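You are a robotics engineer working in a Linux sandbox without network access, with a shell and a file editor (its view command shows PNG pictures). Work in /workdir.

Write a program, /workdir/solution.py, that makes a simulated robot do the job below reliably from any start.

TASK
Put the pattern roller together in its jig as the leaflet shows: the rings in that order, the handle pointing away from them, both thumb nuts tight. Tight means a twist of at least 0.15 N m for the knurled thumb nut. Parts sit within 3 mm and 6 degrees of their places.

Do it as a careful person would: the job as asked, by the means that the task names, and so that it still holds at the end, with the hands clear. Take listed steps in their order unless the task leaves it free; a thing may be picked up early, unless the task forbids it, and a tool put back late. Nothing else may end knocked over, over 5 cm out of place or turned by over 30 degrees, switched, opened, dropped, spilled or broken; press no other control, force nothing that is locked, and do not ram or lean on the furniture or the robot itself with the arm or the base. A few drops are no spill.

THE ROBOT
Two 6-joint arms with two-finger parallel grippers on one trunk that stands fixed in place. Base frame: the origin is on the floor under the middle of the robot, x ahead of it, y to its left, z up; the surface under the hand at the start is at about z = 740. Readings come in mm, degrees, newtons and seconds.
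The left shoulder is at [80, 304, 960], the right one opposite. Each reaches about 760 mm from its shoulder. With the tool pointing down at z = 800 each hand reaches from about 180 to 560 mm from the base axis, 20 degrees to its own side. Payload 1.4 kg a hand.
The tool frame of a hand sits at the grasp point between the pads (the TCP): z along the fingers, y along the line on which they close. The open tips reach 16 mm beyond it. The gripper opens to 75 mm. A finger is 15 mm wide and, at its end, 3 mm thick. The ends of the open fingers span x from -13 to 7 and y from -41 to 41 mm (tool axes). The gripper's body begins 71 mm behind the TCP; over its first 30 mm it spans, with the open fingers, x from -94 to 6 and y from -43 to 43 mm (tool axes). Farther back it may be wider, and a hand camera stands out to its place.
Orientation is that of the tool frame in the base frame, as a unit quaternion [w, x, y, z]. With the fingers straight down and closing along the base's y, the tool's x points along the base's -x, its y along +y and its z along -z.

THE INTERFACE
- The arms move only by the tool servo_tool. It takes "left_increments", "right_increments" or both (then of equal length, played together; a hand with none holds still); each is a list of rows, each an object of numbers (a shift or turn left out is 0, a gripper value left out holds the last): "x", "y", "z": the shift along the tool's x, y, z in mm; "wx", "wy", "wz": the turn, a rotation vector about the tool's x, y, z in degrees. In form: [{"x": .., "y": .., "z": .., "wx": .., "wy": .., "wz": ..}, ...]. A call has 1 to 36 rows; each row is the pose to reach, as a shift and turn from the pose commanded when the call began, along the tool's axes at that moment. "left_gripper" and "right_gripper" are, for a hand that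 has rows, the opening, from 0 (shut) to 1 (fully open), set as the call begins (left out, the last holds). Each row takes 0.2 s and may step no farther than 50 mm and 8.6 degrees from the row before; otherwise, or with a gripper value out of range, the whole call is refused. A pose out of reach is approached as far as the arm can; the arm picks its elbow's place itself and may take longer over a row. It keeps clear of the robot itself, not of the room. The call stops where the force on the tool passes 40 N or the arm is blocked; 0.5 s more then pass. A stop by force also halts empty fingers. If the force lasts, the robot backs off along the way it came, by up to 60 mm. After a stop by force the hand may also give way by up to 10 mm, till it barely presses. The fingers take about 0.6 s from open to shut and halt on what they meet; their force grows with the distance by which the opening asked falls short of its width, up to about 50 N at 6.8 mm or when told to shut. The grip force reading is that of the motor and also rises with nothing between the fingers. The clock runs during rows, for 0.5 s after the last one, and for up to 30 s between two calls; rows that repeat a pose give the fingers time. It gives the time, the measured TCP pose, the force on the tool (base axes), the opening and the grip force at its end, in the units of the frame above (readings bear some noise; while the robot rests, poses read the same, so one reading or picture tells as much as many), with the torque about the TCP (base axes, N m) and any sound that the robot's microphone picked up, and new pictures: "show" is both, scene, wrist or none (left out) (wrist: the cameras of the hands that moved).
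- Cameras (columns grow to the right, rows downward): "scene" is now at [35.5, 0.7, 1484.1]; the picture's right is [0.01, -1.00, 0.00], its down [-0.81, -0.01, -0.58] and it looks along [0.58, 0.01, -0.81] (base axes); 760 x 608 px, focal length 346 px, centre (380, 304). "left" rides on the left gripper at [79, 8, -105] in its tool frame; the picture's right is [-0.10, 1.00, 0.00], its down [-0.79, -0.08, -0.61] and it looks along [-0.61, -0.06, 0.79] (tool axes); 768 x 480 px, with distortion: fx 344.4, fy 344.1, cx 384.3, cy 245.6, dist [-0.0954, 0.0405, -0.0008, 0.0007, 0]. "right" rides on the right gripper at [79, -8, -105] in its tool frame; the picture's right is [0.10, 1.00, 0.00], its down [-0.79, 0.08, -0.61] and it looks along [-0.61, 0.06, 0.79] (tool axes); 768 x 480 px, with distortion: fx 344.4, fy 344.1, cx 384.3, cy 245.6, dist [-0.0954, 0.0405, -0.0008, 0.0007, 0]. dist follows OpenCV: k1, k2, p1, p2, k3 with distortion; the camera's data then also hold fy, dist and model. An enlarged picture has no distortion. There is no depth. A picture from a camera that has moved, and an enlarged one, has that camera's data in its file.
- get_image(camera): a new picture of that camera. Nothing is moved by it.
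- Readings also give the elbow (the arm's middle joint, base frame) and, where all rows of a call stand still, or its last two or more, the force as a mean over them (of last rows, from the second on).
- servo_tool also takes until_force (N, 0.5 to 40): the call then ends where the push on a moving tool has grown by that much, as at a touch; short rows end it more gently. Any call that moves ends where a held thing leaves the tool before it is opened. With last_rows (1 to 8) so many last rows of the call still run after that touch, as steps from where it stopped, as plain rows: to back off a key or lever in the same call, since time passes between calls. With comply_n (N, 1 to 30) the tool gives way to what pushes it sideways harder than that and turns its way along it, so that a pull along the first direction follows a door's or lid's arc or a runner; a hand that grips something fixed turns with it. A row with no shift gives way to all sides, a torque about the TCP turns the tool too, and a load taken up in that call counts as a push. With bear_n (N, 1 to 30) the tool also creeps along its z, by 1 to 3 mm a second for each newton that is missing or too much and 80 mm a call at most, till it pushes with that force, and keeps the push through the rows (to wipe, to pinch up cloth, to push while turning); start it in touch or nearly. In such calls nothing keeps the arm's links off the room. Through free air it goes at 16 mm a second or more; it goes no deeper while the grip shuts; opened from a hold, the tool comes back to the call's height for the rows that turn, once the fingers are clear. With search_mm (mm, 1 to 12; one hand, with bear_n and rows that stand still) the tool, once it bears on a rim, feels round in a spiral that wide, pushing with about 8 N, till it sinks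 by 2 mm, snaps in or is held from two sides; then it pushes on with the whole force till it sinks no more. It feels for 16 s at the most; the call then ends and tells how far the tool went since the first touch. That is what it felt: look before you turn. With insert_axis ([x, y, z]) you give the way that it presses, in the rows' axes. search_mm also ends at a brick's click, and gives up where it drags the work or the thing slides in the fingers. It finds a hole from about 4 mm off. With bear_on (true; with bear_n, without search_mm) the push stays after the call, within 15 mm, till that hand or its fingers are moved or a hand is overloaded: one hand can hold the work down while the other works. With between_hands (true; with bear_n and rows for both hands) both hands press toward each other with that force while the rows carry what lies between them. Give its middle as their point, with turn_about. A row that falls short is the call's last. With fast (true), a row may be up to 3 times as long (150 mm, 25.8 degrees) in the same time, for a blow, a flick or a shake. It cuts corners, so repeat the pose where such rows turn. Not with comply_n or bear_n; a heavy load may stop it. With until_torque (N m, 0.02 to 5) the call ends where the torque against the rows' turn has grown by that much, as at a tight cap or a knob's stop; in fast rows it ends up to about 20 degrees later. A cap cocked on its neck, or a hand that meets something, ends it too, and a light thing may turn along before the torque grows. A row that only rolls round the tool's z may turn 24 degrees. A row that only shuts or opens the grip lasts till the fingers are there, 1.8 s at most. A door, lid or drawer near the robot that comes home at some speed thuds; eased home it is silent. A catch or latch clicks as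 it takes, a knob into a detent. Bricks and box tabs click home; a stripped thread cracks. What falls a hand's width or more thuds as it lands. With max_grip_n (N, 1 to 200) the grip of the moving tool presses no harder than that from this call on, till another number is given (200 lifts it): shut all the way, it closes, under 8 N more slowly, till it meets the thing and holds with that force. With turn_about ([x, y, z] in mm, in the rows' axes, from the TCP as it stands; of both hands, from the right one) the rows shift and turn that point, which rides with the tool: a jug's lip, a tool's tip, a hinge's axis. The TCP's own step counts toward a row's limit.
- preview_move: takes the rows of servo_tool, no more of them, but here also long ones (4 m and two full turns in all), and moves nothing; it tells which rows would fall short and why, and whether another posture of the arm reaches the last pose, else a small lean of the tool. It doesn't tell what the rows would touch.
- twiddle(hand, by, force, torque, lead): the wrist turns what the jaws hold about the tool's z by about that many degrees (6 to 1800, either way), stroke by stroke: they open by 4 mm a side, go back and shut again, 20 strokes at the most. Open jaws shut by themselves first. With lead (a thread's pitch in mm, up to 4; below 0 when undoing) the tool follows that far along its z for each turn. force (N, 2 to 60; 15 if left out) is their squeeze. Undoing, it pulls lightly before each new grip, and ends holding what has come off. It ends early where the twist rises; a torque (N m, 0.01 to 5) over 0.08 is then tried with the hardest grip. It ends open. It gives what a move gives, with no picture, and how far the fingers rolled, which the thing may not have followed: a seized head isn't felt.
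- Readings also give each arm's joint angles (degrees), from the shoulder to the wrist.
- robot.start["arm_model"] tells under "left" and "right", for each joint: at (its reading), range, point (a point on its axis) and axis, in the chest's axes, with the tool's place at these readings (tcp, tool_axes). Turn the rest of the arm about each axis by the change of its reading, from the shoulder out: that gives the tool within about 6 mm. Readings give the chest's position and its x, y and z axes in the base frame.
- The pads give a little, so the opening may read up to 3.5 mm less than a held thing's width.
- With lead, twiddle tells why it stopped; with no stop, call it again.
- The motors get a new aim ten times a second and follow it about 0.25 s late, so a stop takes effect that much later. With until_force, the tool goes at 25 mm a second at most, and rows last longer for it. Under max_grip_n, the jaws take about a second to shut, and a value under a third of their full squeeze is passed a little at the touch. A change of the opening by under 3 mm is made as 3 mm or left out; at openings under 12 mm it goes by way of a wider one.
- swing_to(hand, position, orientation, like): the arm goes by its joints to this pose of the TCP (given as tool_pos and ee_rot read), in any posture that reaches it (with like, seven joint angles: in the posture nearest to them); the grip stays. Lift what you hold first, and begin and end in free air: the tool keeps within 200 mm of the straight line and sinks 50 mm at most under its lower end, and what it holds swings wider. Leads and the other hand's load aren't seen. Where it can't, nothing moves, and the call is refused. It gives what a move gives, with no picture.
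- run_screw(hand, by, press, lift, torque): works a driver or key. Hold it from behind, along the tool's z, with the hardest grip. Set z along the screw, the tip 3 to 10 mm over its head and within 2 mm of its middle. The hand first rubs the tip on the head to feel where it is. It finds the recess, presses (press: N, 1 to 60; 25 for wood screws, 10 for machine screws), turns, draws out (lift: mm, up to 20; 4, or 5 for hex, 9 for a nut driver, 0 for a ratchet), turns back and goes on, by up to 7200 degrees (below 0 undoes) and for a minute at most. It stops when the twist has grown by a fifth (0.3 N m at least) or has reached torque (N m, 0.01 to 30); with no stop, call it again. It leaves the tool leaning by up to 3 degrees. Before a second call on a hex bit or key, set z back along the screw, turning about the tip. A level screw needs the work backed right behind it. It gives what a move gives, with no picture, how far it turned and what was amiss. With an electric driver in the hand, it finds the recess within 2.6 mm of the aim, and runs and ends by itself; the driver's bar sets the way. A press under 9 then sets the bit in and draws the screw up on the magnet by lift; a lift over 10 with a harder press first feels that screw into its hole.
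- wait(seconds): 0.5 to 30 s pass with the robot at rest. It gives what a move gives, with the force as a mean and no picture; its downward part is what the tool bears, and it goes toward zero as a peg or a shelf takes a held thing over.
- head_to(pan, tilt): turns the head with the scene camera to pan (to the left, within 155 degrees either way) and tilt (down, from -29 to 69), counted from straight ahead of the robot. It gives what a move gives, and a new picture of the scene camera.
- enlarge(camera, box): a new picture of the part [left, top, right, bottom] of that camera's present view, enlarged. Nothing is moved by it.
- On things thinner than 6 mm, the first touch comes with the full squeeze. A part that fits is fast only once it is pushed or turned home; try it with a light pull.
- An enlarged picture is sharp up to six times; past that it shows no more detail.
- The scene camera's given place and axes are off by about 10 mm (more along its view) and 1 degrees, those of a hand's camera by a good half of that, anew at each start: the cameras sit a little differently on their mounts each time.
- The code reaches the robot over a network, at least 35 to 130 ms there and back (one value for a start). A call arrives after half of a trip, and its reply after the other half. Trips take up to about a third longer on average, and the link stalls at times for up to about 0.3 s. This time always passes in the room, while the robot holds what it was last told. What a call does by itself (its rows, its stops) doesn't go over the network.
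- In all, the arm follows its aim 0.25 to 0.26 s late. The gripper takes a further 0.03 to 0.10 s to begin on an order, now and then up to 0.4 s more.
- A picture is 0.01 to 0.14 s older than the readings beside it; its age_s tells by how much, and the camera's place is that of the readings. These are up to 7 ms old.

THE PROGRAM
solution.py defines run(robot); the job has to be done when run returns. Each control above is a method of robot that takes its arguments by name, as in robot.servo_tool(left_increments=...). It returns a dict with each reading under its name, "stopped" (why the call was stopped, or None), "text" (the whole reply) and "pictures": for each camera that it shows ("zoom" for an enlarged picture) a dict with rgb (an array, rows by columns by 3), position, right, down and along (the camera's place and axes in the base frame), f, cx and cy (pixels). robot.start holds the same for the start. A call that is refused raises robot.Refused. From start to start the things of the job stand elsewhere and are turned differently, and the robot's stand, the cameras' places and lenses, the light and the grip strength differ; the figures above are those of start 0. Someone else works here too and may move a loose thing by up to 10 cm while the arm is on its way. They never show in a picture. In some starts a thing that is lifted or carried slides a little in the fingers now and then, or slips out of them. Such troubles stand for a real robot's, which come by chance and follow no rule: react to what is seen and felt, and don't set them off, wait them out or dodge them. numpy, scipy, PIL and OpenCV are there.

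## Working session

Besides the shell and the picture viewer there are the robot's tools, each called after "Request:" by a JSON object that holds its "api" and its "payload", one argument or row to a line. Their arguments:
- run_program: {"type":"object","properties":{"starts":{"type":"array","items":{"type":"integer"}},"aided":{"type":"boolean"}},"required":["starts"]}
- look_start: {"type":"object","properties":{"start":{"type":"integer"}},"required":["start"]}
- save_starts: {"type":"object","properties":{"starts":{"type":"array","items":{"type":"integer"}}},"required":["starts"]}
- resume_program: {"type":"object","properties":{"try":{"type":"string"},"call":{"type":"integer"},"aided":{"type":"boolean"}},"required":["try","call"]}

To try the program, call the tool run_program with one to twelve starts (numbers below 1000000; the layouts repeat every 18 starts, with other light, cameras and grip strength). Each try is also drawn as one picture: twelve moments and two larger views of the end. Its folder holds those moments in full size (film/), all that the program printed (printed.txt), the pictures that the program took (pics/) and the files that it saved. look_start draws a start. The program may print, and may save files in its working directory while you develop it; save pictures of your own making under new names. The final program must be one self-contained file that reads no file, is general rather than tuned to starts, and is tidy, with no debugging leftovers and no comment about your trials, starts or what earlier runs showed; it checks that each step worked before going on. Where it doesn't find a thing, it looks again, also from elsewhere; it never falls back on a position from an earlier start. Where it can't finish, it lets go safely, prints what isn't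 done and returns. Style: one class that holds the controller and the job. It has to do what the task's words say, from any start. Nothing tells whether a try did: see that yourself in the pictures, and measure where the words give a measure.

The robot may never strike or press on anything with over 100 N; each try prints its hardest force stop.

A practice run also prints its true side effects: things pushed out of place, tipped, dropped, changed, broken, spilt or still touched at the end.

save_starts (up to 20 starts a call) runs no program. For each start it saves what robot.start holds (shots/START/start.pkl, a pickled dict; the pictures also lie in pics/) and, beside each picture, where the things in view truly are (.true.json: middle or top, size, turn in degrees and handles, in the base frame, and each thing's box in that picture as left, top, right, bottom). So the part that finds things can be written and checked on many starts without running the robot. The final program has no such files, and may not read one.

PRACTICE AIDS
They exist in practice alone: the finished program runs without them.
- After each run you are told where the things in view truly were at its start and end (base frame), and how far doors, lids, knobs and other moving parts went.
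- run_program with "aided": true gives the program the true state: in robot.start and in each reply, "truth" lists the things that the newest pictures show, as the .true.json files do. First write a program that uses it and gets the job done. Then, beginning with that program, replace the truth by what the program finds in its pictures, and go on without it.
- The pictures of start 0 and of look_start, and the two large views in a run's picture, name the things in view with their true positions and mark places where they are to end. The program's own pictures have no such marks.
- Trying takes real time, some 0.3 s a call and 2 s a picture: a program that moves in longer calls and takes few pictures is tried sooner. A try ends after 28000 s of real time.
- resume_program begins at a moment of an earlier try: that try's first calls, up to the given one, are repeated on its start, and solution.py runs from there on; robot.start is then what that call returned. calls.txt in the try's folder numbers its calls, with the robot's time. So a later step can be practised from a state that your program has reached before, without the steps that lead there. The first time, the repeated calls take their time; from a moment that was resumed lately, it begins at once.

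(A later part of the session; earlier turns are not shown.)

View /workdir/pics/m.png

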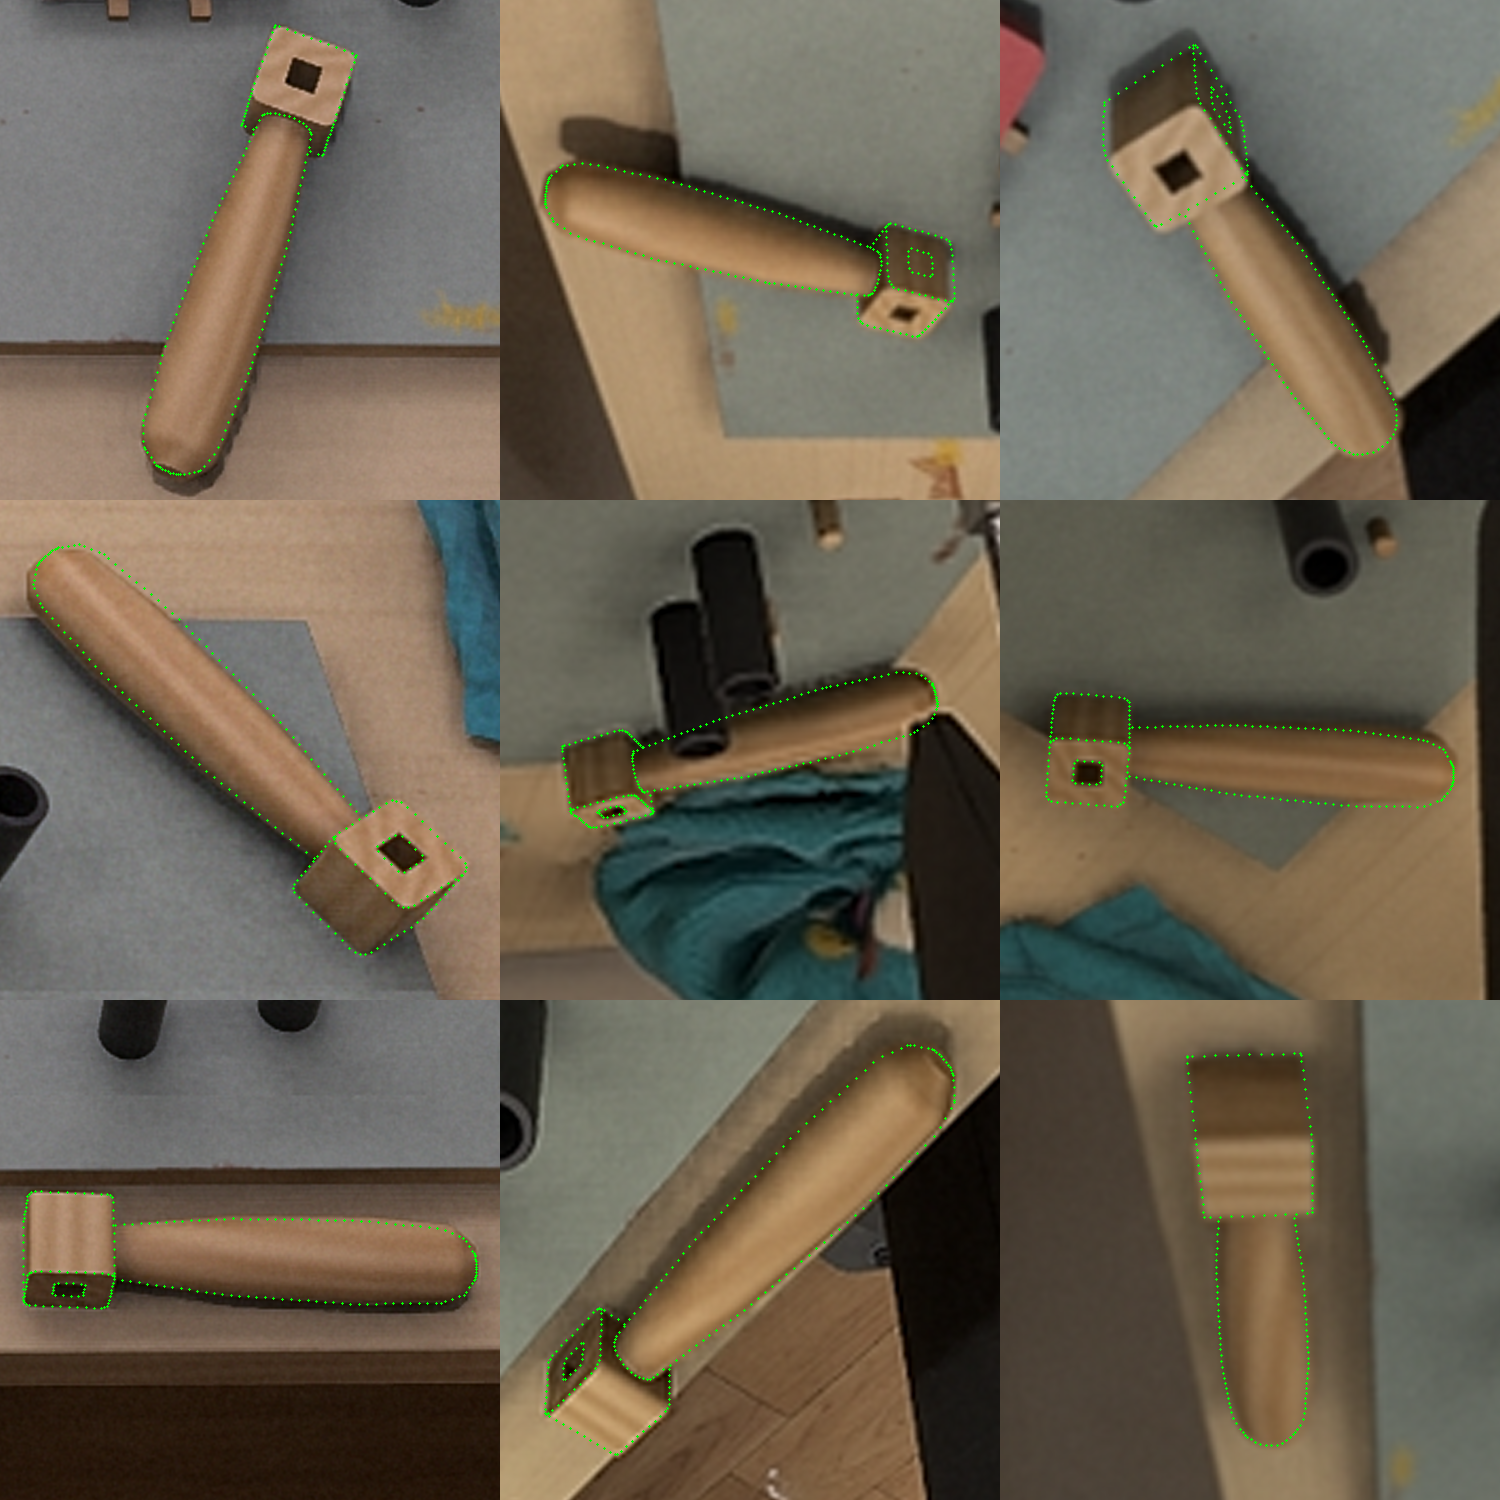

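```bash
cd /workdir; ls; ls src dev; wc -l src/*.py; cat src/a_head.py src/b_models.py
```

```text
dev
pics
runs
shots
solution.py
src
start0
dev:
an.py
an2.py
an3.py
an4.py
base.py
base2.py
cal0.pkl
cal10.pkl
cal8.pkl
calib.txt
core.py
data.py
dims.py
fake.py
g1.py
kin.py
lab.py
mont.py
mounts.npy
parts18.pkl
parts19.pkl
parts20.pkl
parts21.pkl
parts22.pkl
parts23.pkl
parts24.pkl
parts25.pkl
parts26.pkl
parts27.pkl
parts28.pkl
parts29.pkl
parts30.pkl
parts31.pkl
parts32.pkl
parts33.pkl
parts34.pkl
parts35.pkl
pnp0.py
reach.py
t1.py
t10.py
t11.py
t12.py
t13.py
t14.py
t15.py
t16.py
t17.py
t18.py
t2.py
t3.py
t4.py
t5.py
t6.py
t7.py
t8.py
t9.py
x1.py
x2.py
x3.py
x4.py
x5.py
xlib.py

src:
a_head.py
b_models.py
c_vision.py
d_scene.py
e_parts.py
f_arm.py
g_plan.py
  124 src/a_head.py
  103 src/b_models.py
  174 src/c_vision.py
   62 src/d_scene.py
  126 src/e_parts.py
  158 src/f_arm.py
  186 src/g_plan.py
  933 total
"""Puts the pattern roller together in its jig.

Lengths are mm, angles degrees, poses 4 x 4 matrices. The world frame is the project board's: its origin
is the middle of the board's top, x points away from the robot and z up. A part's z runs along its hole.
"""
from types import SimpleNamespace as Record

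import cv2
import numpy as np
from numpy.linalg import inv, norm
from scipy.optimize import least_squares
from scipy.spatial import ConvexHull
from scipy.spatial.transform import Rotation

EYE = np.eye(4)
UP = np.array([0., 0., 1.])


def turn(axis, angle):
    """Turns about x, y or z (0, 1 or 2) by one angle or an array of them."""
    angle = np.radians(angle)
    i, j = (axis + 1) % 3, (axis + 2) % 3
    pose = np.tile(EYE, np.shape(angle) + (1, 1))
    pose[..., i, i] = pose[..., j, j] = np.cos(angle)
    pose[..., j, i] = np.sin(angle)
    pose[..., i, j] = -np.sin(angle)
    return pose


def shift(*offset):
    """Shifts by a vector, an array of vectors, or x, y and z."""
    offset = np.asarray(offset[0] if len(offset) == 1 else offset, float)
    pose = np.tile(EYE, offset.shape[:-1] + (1, 1))
    pose[..., :3, 3] = offset
    return pose


def nudge(step, pivot=(0, 0, 0)):
    """Shifts the pivot by step[:3] and turns about it by the rotation vector step[3:]."""
    pose = EYE.copy()
    pose[:3, :3] = Rotation.from_rotvec(step[3:], degrees=True).as_matrix()
    pose[:3, 3] = step[:3] + pivot - pose[:3, :3] @ pivot
    return pose


def gap(a, b):
    """The shift and rotation vector, in the outer frame, that lead from pose a to pose b."""
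    spin = Rotation.from_matrix(b[..., :3, :3] @ np.swapaxes(a[..., :3, :3], -1, -2))
    return np.concatenate([b[..., :3, 3] - a[..., :3, 3], spin.as_rotvec(degrees=True)], -1)


def moved(pose, step):
    return nudge(step, pose[:3, 3]) @ pose


def carry(pose, points):
    return points @ np.swapaxes(pose[..., :3, :3], -1, -2) + pose[..., None, :3, 3]


def unit(vector):
    return vector / (norm(vector, axis=-1, keepdims=True) + 1e-12)


def loop(z, half_x, half_y=None, corner=0., at=(0, 0), sides=40):
    """A level circle, or a level rectangle with rounded corners."""
    if half_y is None:
        half_y = corner = half_x
    else:
        sides = 16 if corner else 4
    angle = (np.arange(sides) + .5) * 2 * np.pi / sides
    ray = np.c_[np.cos(angle), np.sin(angle)]
    flat = np.sign(ray) * [half_x - corner, half_y - corner] + corner * ray / np.cos(np.pi / sides) ** .67
    return np.c_[flat + at, np.full(sides, float(z))]


def lathe(*profile, **options):
    return np.vstack([loop(z, radius, **options) for z, radius in profile])


def block(low, high, half_x, half_y, corner=0., at=(0, 0), bevel=0.):
    levels = ((low, bevel), (low + bevel, 0), (high - bevel, 0), (high, bevel))
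    return np.vstack([loop(z, half_x - cut, half_y - cut, corner and corner - cut, at) for z, cut in levels])


def shape(solids, marks=(), step=2.5):
    """A union of convex solids, cut up into short edges. Marks are (loop, 1 on top or -1 beneath, weight)."""
    edges, planes = [], []
    for points in solids:
        hull = ConvexHull(points)
        planes.append(np.unique(hull.equations.round(5), axis=0))
        for face, neighbours in enumerate(hull.neighbors):
            for corner, other in enumerate(neighbours):
                one, two = hull.equations[[face, other], :3]
                if face < other and one @ two < .9999:
                    crease = one @ two < (.8 if max(abs(one[2]), abs(two[2])) > .999 else .45)
                    edges.append((*points[np.delete(hull.simplices[face], corner)], one, two, crease, 1.))
    for points, side, weight in marks:
        edges += [(a, b, side * UP, side * UP, True, weight) for a, b in zip(points, np.roll(points, 1, 0))]
    pieces = [np.r_[a + (b - a) * (k + .5) / count, unit(b - a), one, two, crease, weight * norm(b - a) / count]
              for a, b, one, two, crease, weight in edges
              for count in [int(np.ceil(norm(b - a) / step))] for k in range(count)]
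    pieces, corners = np.array(pieces), np.vstack(solids or [points for points, _, _ in marks])
    skin = np.vstack([corners, pieces[:, :3]])
    balls = [np.r_[points.mean(0), norm(points - points.mean(0), axis=1).max()] for points in solids]
    return Record(planes=planes, balls=np.array(balls), corners=corners, solids=solids,
                  skin=skin[np.unique((skin / 3).round(), axis=0, return_index=True)[1]],
                  point=pieces[:, :3], along=pieces[:, 3:6], faces=pieces[:, 6:12].reshape(-1, 2, 3),
                  crease=pieces[:, 12] > 0, weight=pieces[:, 13])


def depth(form, points):
    """How far points lie outside a shape; below zero inside."""
    return np.min([(points @ planes[:, :3].T + planes[:, 3]).max(-1) for planes in form.planes], 0)




def crust(form, spacing):
    """Points all over a shape's surface."""
    low, high = form.corners.min(0), form.corners.max(0)
    grid = np.stack(np.meshgrid(*map(np.arange, low + .1, high, [1.5] * 3)), -1).reshape(-1, 3)
    outside = depth(form, grid)
    points = np.vstack([form.corners, grid[(outside < 0) & (outside > -1.6)]])
    return np.vstack([form.corners, points[np.unique((points / spacing).round(), axis=0, return_index=True)[1]]])
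TABLE, FOOT, SHOULDER, TIP = -12., 8., 120., 142.
JIG = shift(35, 20, 0)
ROUND_ROD, SQUARE_ROD = 25., -25.
LYING = turn(1, 90)


def both_faces(half, loops):
    return [(points + side * half * UP, side, weight) for side in (1, -1) for points, weight in loops]


BOARD_TOP = shape([block(-.01, 0, 150, 380)], step=10)
BOARD = shape([block(TABLE + .5, 0, 149.8, 379.8)], step=8)
BENCH = shape([block(TABLE - 30, TABLE, 400, 600, at=(185, 0))], step=100)
FITTINGS = shape([block(0, FOOT, 27.4, 52.4, at=JIG[:2, 3])]
                 + [block(0, 5, 20, 3, at=(-35, y)) for y in (-188, -212)]
                 + [lathe((0, 3.5), (14, 3.5), at=(90, y), sides=16) for y in (-200, -260)])
FRAME = shape([lathe((FOOT, 4), (SHOULDER, 4), at=(0, ROUND_ROD), sides=32),
               block(FOOT, SHOULDER, 4, 4, at=(0, SQUARE_ROD))]
              + [lathe((SHOULDER, 3), (TIP - 1, 3), (TIP, 2), at=(0, y), sides=24) for y in (ROUND_ROD, SQUARE_ROD)],
              [(loop(FOOT + .1, 13, 38, 4), 1, 1)], step=2)
RING = shape([lathe((-8, 18.7), (-7, 19.8), (7, 19.8), (8, 18.7), sides=56)],
             both_faces(8, [(loop(0, 8.2), 3), (loop(0, 4.35), 3)]))
BUSH = shape([lathe((-4, 10.4), (-3.4, 11), (3.4, 11), (4, 10.4))], both_faces(4, [(loop(0, 4.75), 2)]), step=1.5)
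SLEEVE = shape([lathe((-22, 8.6), (-21.6, 9), (21.6, 9), (22, 8.6))], both_faces(22, [(loop(0, 6.2), 1)]))
NUT = shape([lathe((-3, 11.3), (-2.3, 12.1), (6.3, 12.1), (7, 11.3)), lathe((-7, 7.5), (-3, 7.5))],
            both_faces(7, [(loop(0, 3.6), 2)]), step=1.5)
PLATE = shape([block(-4, 4, 38, 13, 4)], both_faces(4, [(loop(0, 3.2, at=(x, 0), sides=24), 2) for x in (25, -25)]))
HANDLE = shape([block(-12, 12, 12, 12, 3),
                carry(LYING, lathe((12, 7.4), (45, 10.6), (81, 11.6), (105, 10.3), (111, 8), (114, 4), sides=32))],
               both_faces(12, [(loop(0, 4.3, 4.3), 2)]))


# The hand, in the tool's frame. A finger's inner face is at y = 0.
FINGER_LINE = np.array([(-55.1, 2.5, -38), (-6.7, 0, 15.4), (6, 0, 16), (6, 3.1, 17.2), (6.3, 7.8, -10.7),
                        (6.4, 22, -45)])
FINGER_CUTS = [[(x, y, z) for x in (6.5, front) for y in (0, thick)]
               for z, front, thick in ((16, -7, 3), (-11, -31, 8), (-45, -69, 22), (-58, -94, 28), (-71, -94, 30))]
FINGER_LINES = {side: shape([], [(FINGER_LINE * (1, side, 1), -1, 1)], step=1.) for side in (1, -1)}
FINGERS = {side: shape([np.array(cuts) * (1, side, 1) for cuts in (FINGER_CUTS[0] + FINGER_CUTS[1],
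                                                                   sum(FINGER_CUTS[1:], []))]) for side in (1, -1)}
PALM = shape([block(-101, -71, 51, 46, at=(-44, 0)), lathe((-205, 36), (-101, 32), at=(-44, 0), sides=12),
              block(-137, -113, 48, 18, at=(28, 0)), block(-142, -103, 19, 28, at=(86, 0))])
FINGER_CRUST, PALM_CRUST = crust(FINGERS[1], 5), crust(PALM, 8)

# The arm: offsets from joint to joint, the joints' axes and ranges, and (link, kg, centre) of its masses.
LINKS = np.array([(20., 0, 0), (0, 0, 264), (-60, 0, 245), (0, 0, 74), (0, 0, 0)])
AXES, TOOL = (2, 1, 1, 1, 0, 2), np.array([44.2, 0, 166.3])
LOWEST, HIGHEST = np.array([-148, -88, 25, -88, 2, -118]), np.array([173, 118, 175, 88, 178, 118])
MASSES = [(1, 1.4, (0, 0, 132)), (2, 1., (-30, 0, 122)), (3, .45, (0, 0, 50)), (4, .4, (0, 0, 20)), (5, .7, (5, 0, 70))]
# Its errors: joint offsets, joint sag per N m, the stand's pose and the camera's mount.
USUAL_ERRORS = np.r_[np.zeros(6), 0, .04, .05, .7, .9, 1.2, np.zeros(12)]
ERROR_SPREAD = np.array([.5, .7, 1.2, 2, 2, 3.5, .01, .1, .3, .4, .5, 1, 12, 12, 12, 1, 1, 1, 6, 6, 6, .5, .5, .5])


# What the hands keep out of: the leaflet, the things at the table's ends and, in the base frame, the robot.
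BACKDROP = shape([np.array([(x, y, z) for y in (-300, 300) for x, z in ((180, TABLE), (295, 245), (440, 245), (440, TABLE))])]
                 + [block(TABLE, 105, 200, 120, at=(260, y)) for y in (-535, 535)], step=500)
TRUNK = shape([block(700, 880, 150, 600), lathe((700, 70), (1500, 70), sides=12)]
              + [lathe((700, 92), (1080, 92), at=(60, y), sides=12) for y in (-300, 300)], step=500)
MARGINS = np.array([2., 4, 7, 12, 22])
CELL, FLOOR_PLAN = 1.5, np.mgrid[-600:460:1.5, -700:700:1.5].astype(np.float32)
PARKED = np.array([-35, -1.5, 97, 84.5, 90, -35])
PAD, STANDOFF = np.array([-.5, 0, 6]), 55.


def kind(form, colour, count, width, rests, leans=(), holds=None, twins=None):
    """What is known of a kind of part.

    Rests and leans are how it may lie, holds the frames on whose y the fingers close across its width,
    twins the turns that make no difference to it."""
    spins = turn(2, np.arange(0, 360, 10))
    return Record(form=form, colour=colour, count=count, width=width, rests=rests, leans=leans,
                  half=form.corners[:, 2].max(), round=holds is None, holds=spins if holds is None else np.array(holds),
                  twins=np.array([*spins, *spins @ FLIP] if twins is None else twins))


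FLIP, ABOUT_TURN = turn(0, 180), turn(2, 180)
AROUND, HALF_AROUND = np.arange(0, 360, 30), np.arange(0, 180, 15)
DISC_RESTS = [EYE, *turn(2, HALF_AROUND) @ LYING]
DISC_LEANS = [*turn(2, AROUND) @ turn(1, 18), *turn(2, AROUND) @ turn(1, 35)]
KINDS = {
    'teal ring': kind(RING, 'teal', 2, 40, DISC_RESTS, DISC_LEANS),
    'pink ring': kind(RING, 'pink', 2, 40, DISC_RESTS, DISC_LEANS),
    'yellow ring': kind(RING, 'yellow', 2, 40, DISC_RESTS, DISC_LEANS),
    'sleeve': kind(SLEEVE, 'black', 2, 18, DISC_RESTS),
    'plate': kind(PLATE, 'red', 1, 26, [*turn(2, np.arange(0, 180, 6)), *turn(2, np.arange(0, 180, 10)) @ turn(0, 90)],
                  holds=[EYE, ABOUT_TURN], twins=[EYE, FLIP, ABOUT_TURN, FLIP @ ABOUT_TURN]),
    'handle': kind(HANDLE, 'wood', 1, 22, [pose @ turn(0, roll) for pose in turn(2, np.arange(0, 360, 6)) for roll in (0, 90)],
                   holds=[shift(x, 0, 0) @ turn(0, roll) @ way for x in (38, 58) for roll in HALF_AROUND
                          for way in (EYE, ABOUT_TURN)], twins=[EYE, FLIP]),
    'nut': kind(NUT, 'brass', 2, 24, [EYE, FLIP, *turn(2, np.arange(0, 360, 20)) @ LYING],
                [*turn(2, AROUND) @ turn(1, 30), *turn(2, AROUND) @ turn(1, 150)], twins=turn(2, np.arange(0, 360, 10))),
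    'bush': kind(BUSH, 'white', 2, 22, DISC_RESTS, DISC_LEANS),
}

# The leaflet's steps: each part with its place on the frame.
STEPS = [Record(index=index, name=name, pose=shift(0, y, z) @ turn(2, -90)) for index, (name, y, z) in enumerate([
    ('bush', ROUND_ROD, 12), ('sleeve', SQUARE_ROD, 30), ('teal ring', ROUND_ROD, 24), ('yellow ring', ROUND_ROD, 40),
    ('pink ring', ROUND_ROD, 56), ('handle', SQUARE_ROD, 64), ('pink ring', ROUND_ROD, 72), ('teal ring', ROUND_ROD, 88),
    ('yellow ring', ROUND_ROD, 104), ('bush', ROUND_ROD, 116), ('sleeve', SQUARE_ROD, 98), ('plate', 0, 124),
    ('nut', ROUND_ROD, 135), ('nut', SQUARE_ROD, 135)])]
```

```bash
cd /workdir; cat src/c_vision.py src/d_scene.py src/e_parts.py
```

```text
class Roller:
    # ---------------------------------------------------------------- fitting shapes to pictures

    @staticmethod
    def project(view, points):
        """Pixels and distances of world points."""
        local = (points - view.pose[:3, 3]) @ view.pose[:3, :3]
        return local[..., :2] / np.maximum(local[..., 2:], 1) * view.f + view.centre, local[..., 2]

    @staticmethod
    def ray(view, pixels):
        flat = (np.asarray(pixels) - view.centre) / view.f
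        return np.concatenate([flat, np.ones_like(flat[..., :1])], -1) @ view.pose[:3, :3].T

    def ground(self, view, pixels, height):
        """The points at this height that the pixels show."""
        ray, eye = self.ray(view, pixels), view.pose[:3, 3]
        return eye + ray * ((height - eye[2]) / np.minimum(ray[..., 2:], -1e-3))

    @staticmethod
    def sample(image, pixels):
        grid = pixels.reshape(-1, pixels.shape[-2], 2).astype(np.float32)
        values = cv2.remap(image, grid, None, cv2.INTER_LINEAR, borderMode=cv2.BORDER_REPLICATE)
        return values.reshape(pixels.shape[:-1] + image.shape[2:])

    @staticmethod
    def hidden(eye, points, things, margin):
        """Which points lie behind the things, grown by the margin, as seen from the eye."""
        covered = np.zeros(len(points), bool)
        for form, pose in things:
            back = inv(pose)
            origin = carry(back, eye[None])[0]
            rays = carry(back, points) - origin
            length = norm(rays, axis=1)
            for planes, ball in zip(form.planes, form.balls):
                middle = ball[:3] - origin
                near = np.flatnonzero(middle @ middle - (rays @ middle / length) ** 2 < (ball[3] + 2) ** 2)
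                slope = rays[near] @ planes[:, :3].T
                cross = (margin - planes[:, :3] @ origin - planes[:, 3]) / np.where(abs(slope) < 1e-9, 1e-9, slope)
                enter = np.where(slope < 0, cross, 0).max(1)
                leave = np.where(slope < 0, 1, cross).min(1)
                covered[near[enter < np.minimum(leave, 1)]] = True
        return covered

    def outline(self, view, things, screens=()):
        """The edges of the things (pairs of shape and pose) that the view shows: points, directions, weights."""
        eye, found = view.pose[:3, 3], []
        for form, pose in things:
            sight = unit(carry(inv(pose), eye[None]) - form.point)
            facing = np.einsum('nkj,nj->nk', form.faces, sight)
            shown = (facing.max(1) > 0) & (form.crease | (facing.min(1) <= 0))
            shown &= ~(form.crease & (facing.min(1) > 0) & (facing.max(1) < .12))
            found.append(np.c_[carry(pose, form.point[shown]), form.along[shown] @ pose[:3, :3].T, form.weight[shown]])
        found = np.vstack(found)
        pixels, distance = self.project(view, found[:, :3])
        found = found[(distance > 20) & (pixels > 4).all(1) & (pixels < np.array(view.rgb.shape[1::-1]) - 5).all(1)]
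        found = found[~self.hidden(eye, found[:, :3], things, -.08)]
        found = found[~self.hidden(eye, found[:, :3], screens, .6)]
        return found[:, :3], found[:, 3:6], found[:, 6]

    def across(self, view, points, along):
        """Pixels of edge points, the edges' normals in the picture, and how much they are foreshortened."""
        pixels, distance = self.project(view, points)
        run = self.project(view, points + .1 * along)[0] - pixels
        return pixels, unit(run)[:, ::-1] * [1, -1], norm(run, axis=1) * 10 * distance / view.f

    @staticmethod
    def grain(view, scale):
        """The direction of the picture's edges as cosine and sine of twice their angle, at a reduced size."""
        if scale not in view.cache:
            small = cv2.resize(view.rgb, None, fx=1 / scale, fy=1 / scale, interpolation=cv2.INTER_AREA)
            small = cv2.GaussianBlur(np.log(small + 15), (0, 0), .7)
            dx, dy = cv2.Sobel(small, -1, 1, 0, scale=1 / 8), cv2.Sobel(small, -1, 0, 1, scale=1 / 8)
            xx, yy, xy = (dx * dx).sum(2), (dy * dy).sum(2), (dx * dy).sum(2)
            field = np.dstack([xx - yy, 2 * xy]) / (xx + yy + .05 ** 2)[..., None]
            view.cache[scale] = cv2.GaussianBlur(field, (0, 0), .6)
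        return view.cache[scale]

    def seek(self, view, things, radius, screens=()):
        """Slides the things across the view, by up to the radius, to where the picture has their edges.

        Gives the score and the shift."""
        points, along, weight = self.outline(view, things, screens)
        if len(points) < 12:
            return 0., EYE
        every = len(points) // 160 + 1
        points, along, weight = points[::every], along[::every], weight[::every]
        pixels, normal, seen = self.across(view, points, along)
        size = self.project(view, points.mean(0))[1] / view.f
        scale = int(np.clip(round(.4 / size), 1, 4))
        span = int(min(radius / size / scale + 1, 90))
        field = self.grain(view, scale)
        pattern = np.c_[normal[:, 0] ** 2 - normal[:, 1] ** 2, 2 * normal.prod(1)] * (weight * seen)[:, None]
        spots = ((pixels + .5) / scale - .5).round().astype(int)
        low, high = spots.min(0), spots.max(0) + 1
        template = np.zeros((*(high - low)[::-1], 2), np.float32)
        np.add.at(template, tuple((spots - low).T[::-1]), pattern / (weight @ seen))
        window = cv2.warpAffine(field, np.c_[np.eye(2), span - low], tuple(map(int, high - low + 2 * span)))
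        _, score, _, best = cv2.minMaxLoc(cv2.matchTemplate(window, template, cv2.TM_CCORR))
        return score, shift(view.pose[:3, :2] @ (np.array(best) - span) * scale * size)

    def align(self, view, things, slack, screens):
        """Searches widely for the motion of the things, about the eye, that lays them on the picture's edges."""
        points, along, weight = self.outline(view, things, screens)
        if len(points) < 12:
            return EYE
        eye, chance = view.pose[:3, 3], weight * self.across(view, points, along)[2]
        chosen = self.dice.choice(len(points), 240, p=chance / chance.sum())
        points, normal = points[chosen], self.across(view, points[chosen], along[chosen])[1]
        pattern = np.c_[normal[:, 0] ** 2 - normal[:, 1] ** 2, 2 * normal.prod(1)]
        best = np.zeros((1, 6))
        for scale, spread in ((8, 1), (8, .4), (6, .25), (4, .15), (4, .08), (3, .05)):
            steps = best[self.dice.integers(len(best), size=3000)] + self.dice.normal(size=(3000, 6)) * slack * spread
            spin = Rotation.from_rotvec(steps[:, 3:], degrees=True).as_matrix()
            pixels = self.project(view, (points - eye) @ spin.transpose(0, 2, 1) + eye + steps[:, None, :3])[0]
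            field = cv2.copyMakeBorder(self.grain(view, scale), 1, 1, 1, 1, cv2.BORDER_CONSTANT)
            score = (self.sample(field, (pixels + .5) / scale + .5) * pattern).sum(2).mean(1)
            best = steps[np.argsort(.003 * np.square(steps / slack).sum(1) - score)[:25]]
        return nudge(best[0], eye)

    def edges(self, view, pixels, normal, reach):
        """Offsets along the normals to the clearest edge within reach, and how clear it is (0 to 1)."""
        offsets = np.arange(-reach - 2, reach + 2.1, .5 if reach < 5 else 1.)
        line = pixels[:, None] + normal[:, None] * offsets[:, None]
        side = normal[:, None, ::-1] * [1, -1]
        colour = sum(self.sample(view.rgb, line + k * side) for k in (-1.5, 0, 1.5)) / 3
        lag = 2 if reach < 5 else 1
        slope = norm(colour[:, 2 * lag:] - colour[:, :-2 * lag], axis=2)
        offsets, rows = offsets[lag:-lag], np.arange(len(pixels))
        peaks = (slope[:, 1:-1] >= slope[:, :-2]) & (slope[:, 1:-1] > slope[:, 2:])
        clear = slope / (slope + .12 * colour[:, lag:-lag].mean(2) + 4)
        best = (clear[:, 1:-1] * peaks * np.exp(-.5 * (offsets[1:-1] / reach) ** 2)).argmax(1) + 1
        before, top, after = slope[rows, best - 1], slope[rows, best], slope[rows, best + 1]
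        between = np.clip((after - before) / (2 * (2 * top - before - after) + 1e-6), -.5, .5)
        strength = np.clip((clear[rows, best] - .2) / .35, 0, 1) * peaks[rows, best - 1]
        return offsets[best] + between * (offsets[1] - offsets[0]), strength

    def fit(self, views, things, pivot, slack, screens=(), reaches=(8, 5, 3, 2, 2)):
        """Moves the things, as one body, onto their edges in the views.

        Slack is how far the six freedoms about the pivot may be off. Gives the motion, the share of the
        outline that was found and the information matrix."""
        step, prior = np.zeros(6), np.diag(1 / np.square(slack))
        information, share = np.zeros((6, 6)), 0.
        for reach in reaches:
            motion = nudge(step, pivot)
            placed = [(form, motion @ pose) for form, pose in things]
            rows = []
            for view in views:
                points, along, weight = self.outline(view, placed, screens)
                if len(points) < 8:
                    continue
                pixels, normal, seen = self.across(view, points, along)
                offset, strength = self.edges(view, pixels, normal, reach)
                distance = self.project(view, points)[1]
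                pull = np.c_[normal, -(normal * (pixels - view.centre)).sum(1) / view.f] @ view.pose[:3, :3].T
                pull *= (view.f / distance)[:, None]
                twist = np.radians(np.cross(points - pivot - step[:3], pull))
                blur = np.hypot(.35, .04 * view.f / distance)
                rows.append(np.c_[pull, twist, offset, strength, weight * seen, blur])
            if not rows:
                return EYE, 0., information
            rows = np.vstack(rows)
            slopes, (offset, strength, weight, blur) = rows[:, :6], rows[:, 6:].T
            change = np.zeros(6)
            for width in np.geomspace(reach, max(.5, reach / 4), 5):
                miss = offset - slopes @ change
                trust = strength * weight * min(.2, 60 / weight.sum()) / blur ** 2 / (1 + (miss / width) ** 2) ** 2
                information = slopes.T @ (slopes * trust[:, None])
                change = np.linalg.solve(information + prior, slopes.T @ (trust * offset) - prior @ step)
            step = step + change
            share = (strength * (abs(offset - slopes @ change) < 2.5 * blur)) @ weight / weight.sum()
        return nudge(step, pivot), share, information

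    # ---------------------------------------------------------------- the scene camera

    @staticmethod
    def as_view(picture, pose=None, gain=1.):
        if pose is None:
            pose = shift(picture['position'])
            axes = np.array([picture['right'], picture['down'], picture['along']]).T
            pose[:3, :3] = Rotation.from_matrix(axes).as_matrix()
        return Record(rgb=(picture['rgb'] * gain).astype(np.float32), pose=pose, f=picture['f'],
                      centre=np.array([picture['cx'], picture['cy']]) - .5, cache={})

    def mosaic(self, whole, corners):
        """The part of the scene camera's view that holds the corners, stitched from enlarged pictures."""
        size = np.array(whole.rgb.shape[1::-1])
        tile, pixels = size // 4, self.project(whole, corners)[0].clip(0, size)
        count = np.ceil(np.ptp(pixels, axis=0) / tile).astype(int)
        first = np.clip((pixels.min(0) + pixels.max(0) - count * tile) / 2, 0, size - count * tile).astype(int)
        rows = []
        for row in range(count[1]):
            rows.append([])
            for column in range(count[0]):
                left, top = map(int, first + tile * (column, row))
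                box = [left, top, left + int(tile[0]), top + int(tile[1])]
                piece = self.as_view(self.robot.enlarge(camera='scene', box=box)['pictures']['zoom'])
                small = cv2.resize(piece.rgb, tuple(map(int, tile)), interpolation=cv2.INTER_AREA)
                plain = whole.rgb[box[1]:box[3], box[0]:box[2]]
                fair = (np.maximum(small, plain) < 245) & (small > 15)
                rows[-1].append(piece.rgb * np.median(plain[fair] / small[fair]))
                if not row and not column:
                    view = piece
        view.rgb, view.pose = np.vstack([np.hstack(row) for row in rows]), whole.pose
        return view

    def find_board(self, view):
        """The board's pose in the frame of the view, or None. It is the large oblong less red than the table."""
        x, y = np.mgrid[100:850:5, -700:700:5]
        pixels = self.project(view, np.dstack([x, y, np.full(x.shape, self.bench - TABLE)]))[0]
        soft = cv2.GaussianBlur(view.rgb, (0, 0), 1.5) + 5
        redness = np.log(soft[..., 0] / soft[..., 1])
        plan = self.sample(redness, pixels).clip(*np.percentile(redness, (3, 90)))
        inner, outer = cv2.blur(plan, (152, 60)), cv2.blur(plan, (164, 72))
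        spot = np.unravel_index((outer - inner).argmax(), plan.shape)
        border = (outer[spot] * 164 * 72 - inner[spot] * 152 * 60) / (164 * 72 - 152 * 60)
        mask = cv2.GaussianBlur((redness < (border + inner[spot]) / 2) * np.float32(200), (0, 0), 3)
        stencil = Record(**{**vars(view), 'rgb': np.dstack([mask] * 3)})
        pose = shift(x[spot], y[spot], self.bench - TABLE)
        slack = (30, 30, 30, 2, 2, 5)
        pose = self.fit([stencil], [(BOARD_TOP, pose)], pose[:3, 3], slack, reaches=(60, 40, 20, 10, 5))[0] @ pose
        motion, share, _ = self.fit([view], self.fixed(pose), pose[:3, 3], slack, reaches=(4, 3, 2, 2))
        return motion @ pose if share > .35 else None

    @staticmethod
    def fixed(board=EYE):
        return [(BOARD, board), (FITTINGS, board), (FRAME, board @ JIG)]

    def white_gain(self, view):
        """The gains that turn the board's top into a set grey."""
        x, y = np.mgrid[-140:141:10, -370:371:10]
        pixels, distance = self.project(view, np.dstack([x, y, 0 * x]))
        shown = (distance > 0) & (pixels > 0).all(-1) & (pixels < view.rgb.shape[1::-1]).all(-1)
        return 128 / np.median(self.sample(view.rgb, pixels)[shown], axis=0)

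    # ---------------------------------------------------------------- finding the parts

    @staticmethod
    def coloured(rgb, colour):
        """Which pixels of a white-balanced picture have the colour."""
        red, green, blue = np.moveaxis(np.log(rgb + 8), -1, 0)
        warm, cold, light = red - green, blue - green, np.log((rgb.max(-1) + 8) / 136)
        glare = (abs(warm) < .06) & (light > .15)
        return {
            'teal': lambda: warm < -.45,
            'pink': lambda: (warm > .5) & (cold > .27 * warm + .04),
            'red': lambda: (warm > .5) & (cold > -.3) & (cold < .27 * warm + .04),
            'yellow': lambda: (abs(warm - .25) < .32) & (cold < -.6),
            'brass': lambda: (abs(warm - .25) < .32) & ((cold < -.45) | (light > .62) & (cold < -.12) | glare),
            'white': lambda: (abs(warm - .04) < .16) & (cold > -.09) & (light > .17),
            'black': lambda: (abs(warm) < .3) & (abs(cold) < .3) & (light < -.8),
            'wood': lambda: (warm > .17) & (warm < .5) & (cold < -.2) & (cold > -.6),
        }[colour]()

    def stencil(self, view, things, grow=0):
        """The pixels that the things cover."""
        mask = np.zeros(view.rgb.shape[:2], np.uint8)
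        for form, pose in things:
            for points in form.solids:
                pixels, distance = self.project(view, carry(pose, points))
                if distance.min() > 10:
                    hull = cv2.convexHull(pixels.round().astype(np.int32))
                    cv2.fillConvexPoly(mask, hull, 1)
                    if grow:
                        cv2.polylines(mask, [hull], True, 1, 2 * grow)
        return mask > 0

    def colour_share(self, view, name, pose, screens):
        """How much more of the part's colour its place in the picture has than the surround; None if unseen."""
        known = KINDS[name]
        pixels, distance = self.project(view, carry(pose, known.form.corners))
        rim = int(6 * view.f / max(distance.min(), 60)) + 1
        low, high = (bound.clip(0, view.rgb.shape[1::-1]).astype(int)
                     for bound in (pixels.min(0) - rim, pixels.max(0) + rim))
        if distance.min() < 20 or (high <= low).any():
            return None
        crop = Record(rgb=view.rgb[low[1]:high[1], low[0]:high[0]], pose=view.pose, f=view.f, centre=view.centre - low)
        eye, covered = view.pose[:3, 3], self.stencil(crop, [(known.form, pose)])
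        skin = carry(pose, known.form.skin[::3])
        nearer = [thing for thing in screens if self.hidden(eye, skin, [thing], -.5).any()]
        inside = covered & ~self.stencil(crop, nearer)
        if inside.sum() < .4 * cv2.contourArea(cv2.convexHull(pixels.astype(np.float32))):
            return None
        match = self.coloured(crop.rgb, known.colour)
        surround = match[~covered & ~self.stencil(crop, screens)]
        return match[inside].mean() - (surround.mean() if surround.size and name != 'handle' else 0)

    @staticmethod
    def clearance(form, pose):
        """How far a part is from what it could lie on; below zero if sunk in."""
        skin = carry(pose, form.skin)
        return min(depth(support, skin).min() for support in (BENCH, BOARD, FITTINGS))

    def settle(self, name, pose, way, play):
        """Lays a measured part onto the first support along the way, within the play; level if nearly so."""
        axis = abs(pose[2, :3]).argmax()
        lean = np.cross(pose[:3, axis] * np.sign(pose[2, axis]), UP)
        if KINDS[name].round and axis != 2:
            lean = unit(np.cross(UP, pose[:3, 2])) * pose[2, 2]
        if norm(lean) < (.14 if KINDS[name].width < 25 else .07):
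            pose = moved(pose, np.r_[0, 0, 0, np.degrees(lean)])
        steps = np.linspace(-play, play, 61)
        room = np.array([self.clearance(KINDS[name].form, shift(way * step) @ pose) for step in steps])
        for k in np.flatnonzero((room[:-1] > 0) & (room[1:] <= 0))[:1]:
            pose = shift(way * (steps[k] + (steps[1] - steps[0]) * room[k] / (room[k] - room[k + 1]))) @ pose
        return pose

    def identify(self, view, name, pixel, screens):
        """The part's best pose around a pixel, and how well it agrees with the picture (0 to 1)."""
        known = KINDS[name]
        middle = (known.form.corners.min(0) + known.form.corners.max(0)) / 2
        radius = max(14, .4 * np.ptp(known.form.corners[:, 0]))

        def guess(attitude):
            height = -carry(attitude, known.form.corners)[:, 2].min()
            place = self.ground(view, pixel, height)
            if (abs(place[:2]) > (150, 380)).any():
                place = self.ground(view, pixel, height + TABLE)
            pose = shift(place) @ attitude @ shift(-middle)
            score, slide = self.seek(view, [(known.form, pose)], radius, screens)
            return score, slide @ pose

        best = (0., None)
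        for attitudes in (known.rests, known.leans):
            for score, pose in sorted(map(guess, attitudes), key=lambda found: -found[0])[:3]:
                if score < .3:
                    break
                pose = self.fit([view], [(known.form, pose)], pose[:3, 3], (8, 8, 8, 5, 5, 8), screens,
                                reaches=(4, 3, 2, 2))[0] @ pose
                score = self.seek(view, [(known.form, pose)], 0, screens)[0]
                score *= min(1, (self.colour_share(view, name, pose, screens) or 0) / .35)
                if score > best[0] + .015:
                    best = score, pose
            if best[0] > .85:
                break
        if best[1] is None:
            return best
        return best[0], self.settle(name, best[1], unit(best[1][:3, 3] - view.pose[:3, 3]), 30)

    def detect(self, view, name, wanted, screens):
        """Up to so many poses of this kind of part on the table, apart from the screens."""
        known = KINDS[name]
        x, y = np.mgrid[-215:235:2, -590:591:2]
        pixels, distance = self.project(view, np.dstack([x, y, np.full(x.shape, 8.)]))
        shown = (distance > 0) & (pixels > 0).all(-1) & (pixels < view.rgb.shape[1::-1]).all(-1)
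        free = self.sample(self.stencil(view, screens, 2).astype(np.float32), pixels) < .5
        plan = (self.coloured(self.sample(view.rgb, pixels), known.colour) & shown & free).astype(np.float32)
        spread = known.width / 6
        ground = cv2.blur(plan, (61, 61) if name == 'handle' else (41, 41))
        plan = cv2.GaussianBlur(plan, (0, 0), spread) - 1.5 * ground
        found = []
        for _ in range(wanted + 10):
            spot = np.unravel_index(plan.argmax(), plan.shape)
            if plan[spot] < .1 or sum(score > .68 for score, _ in found) == wanted:
                break
            score, pose = self.identify(view, name, pixels[spot], screens)
            plan[np.hypot(x - x[spot], y - y[spot]) < known.width * .6 + 10] = 0
            if score > .6 and all(norm(pose[:3, 3] - other[:3, 3]) > 12 for _, other in found):
                found.append((score, pose))
        return sorted(found, key=lambda item: -item[0])[:wanted]
```

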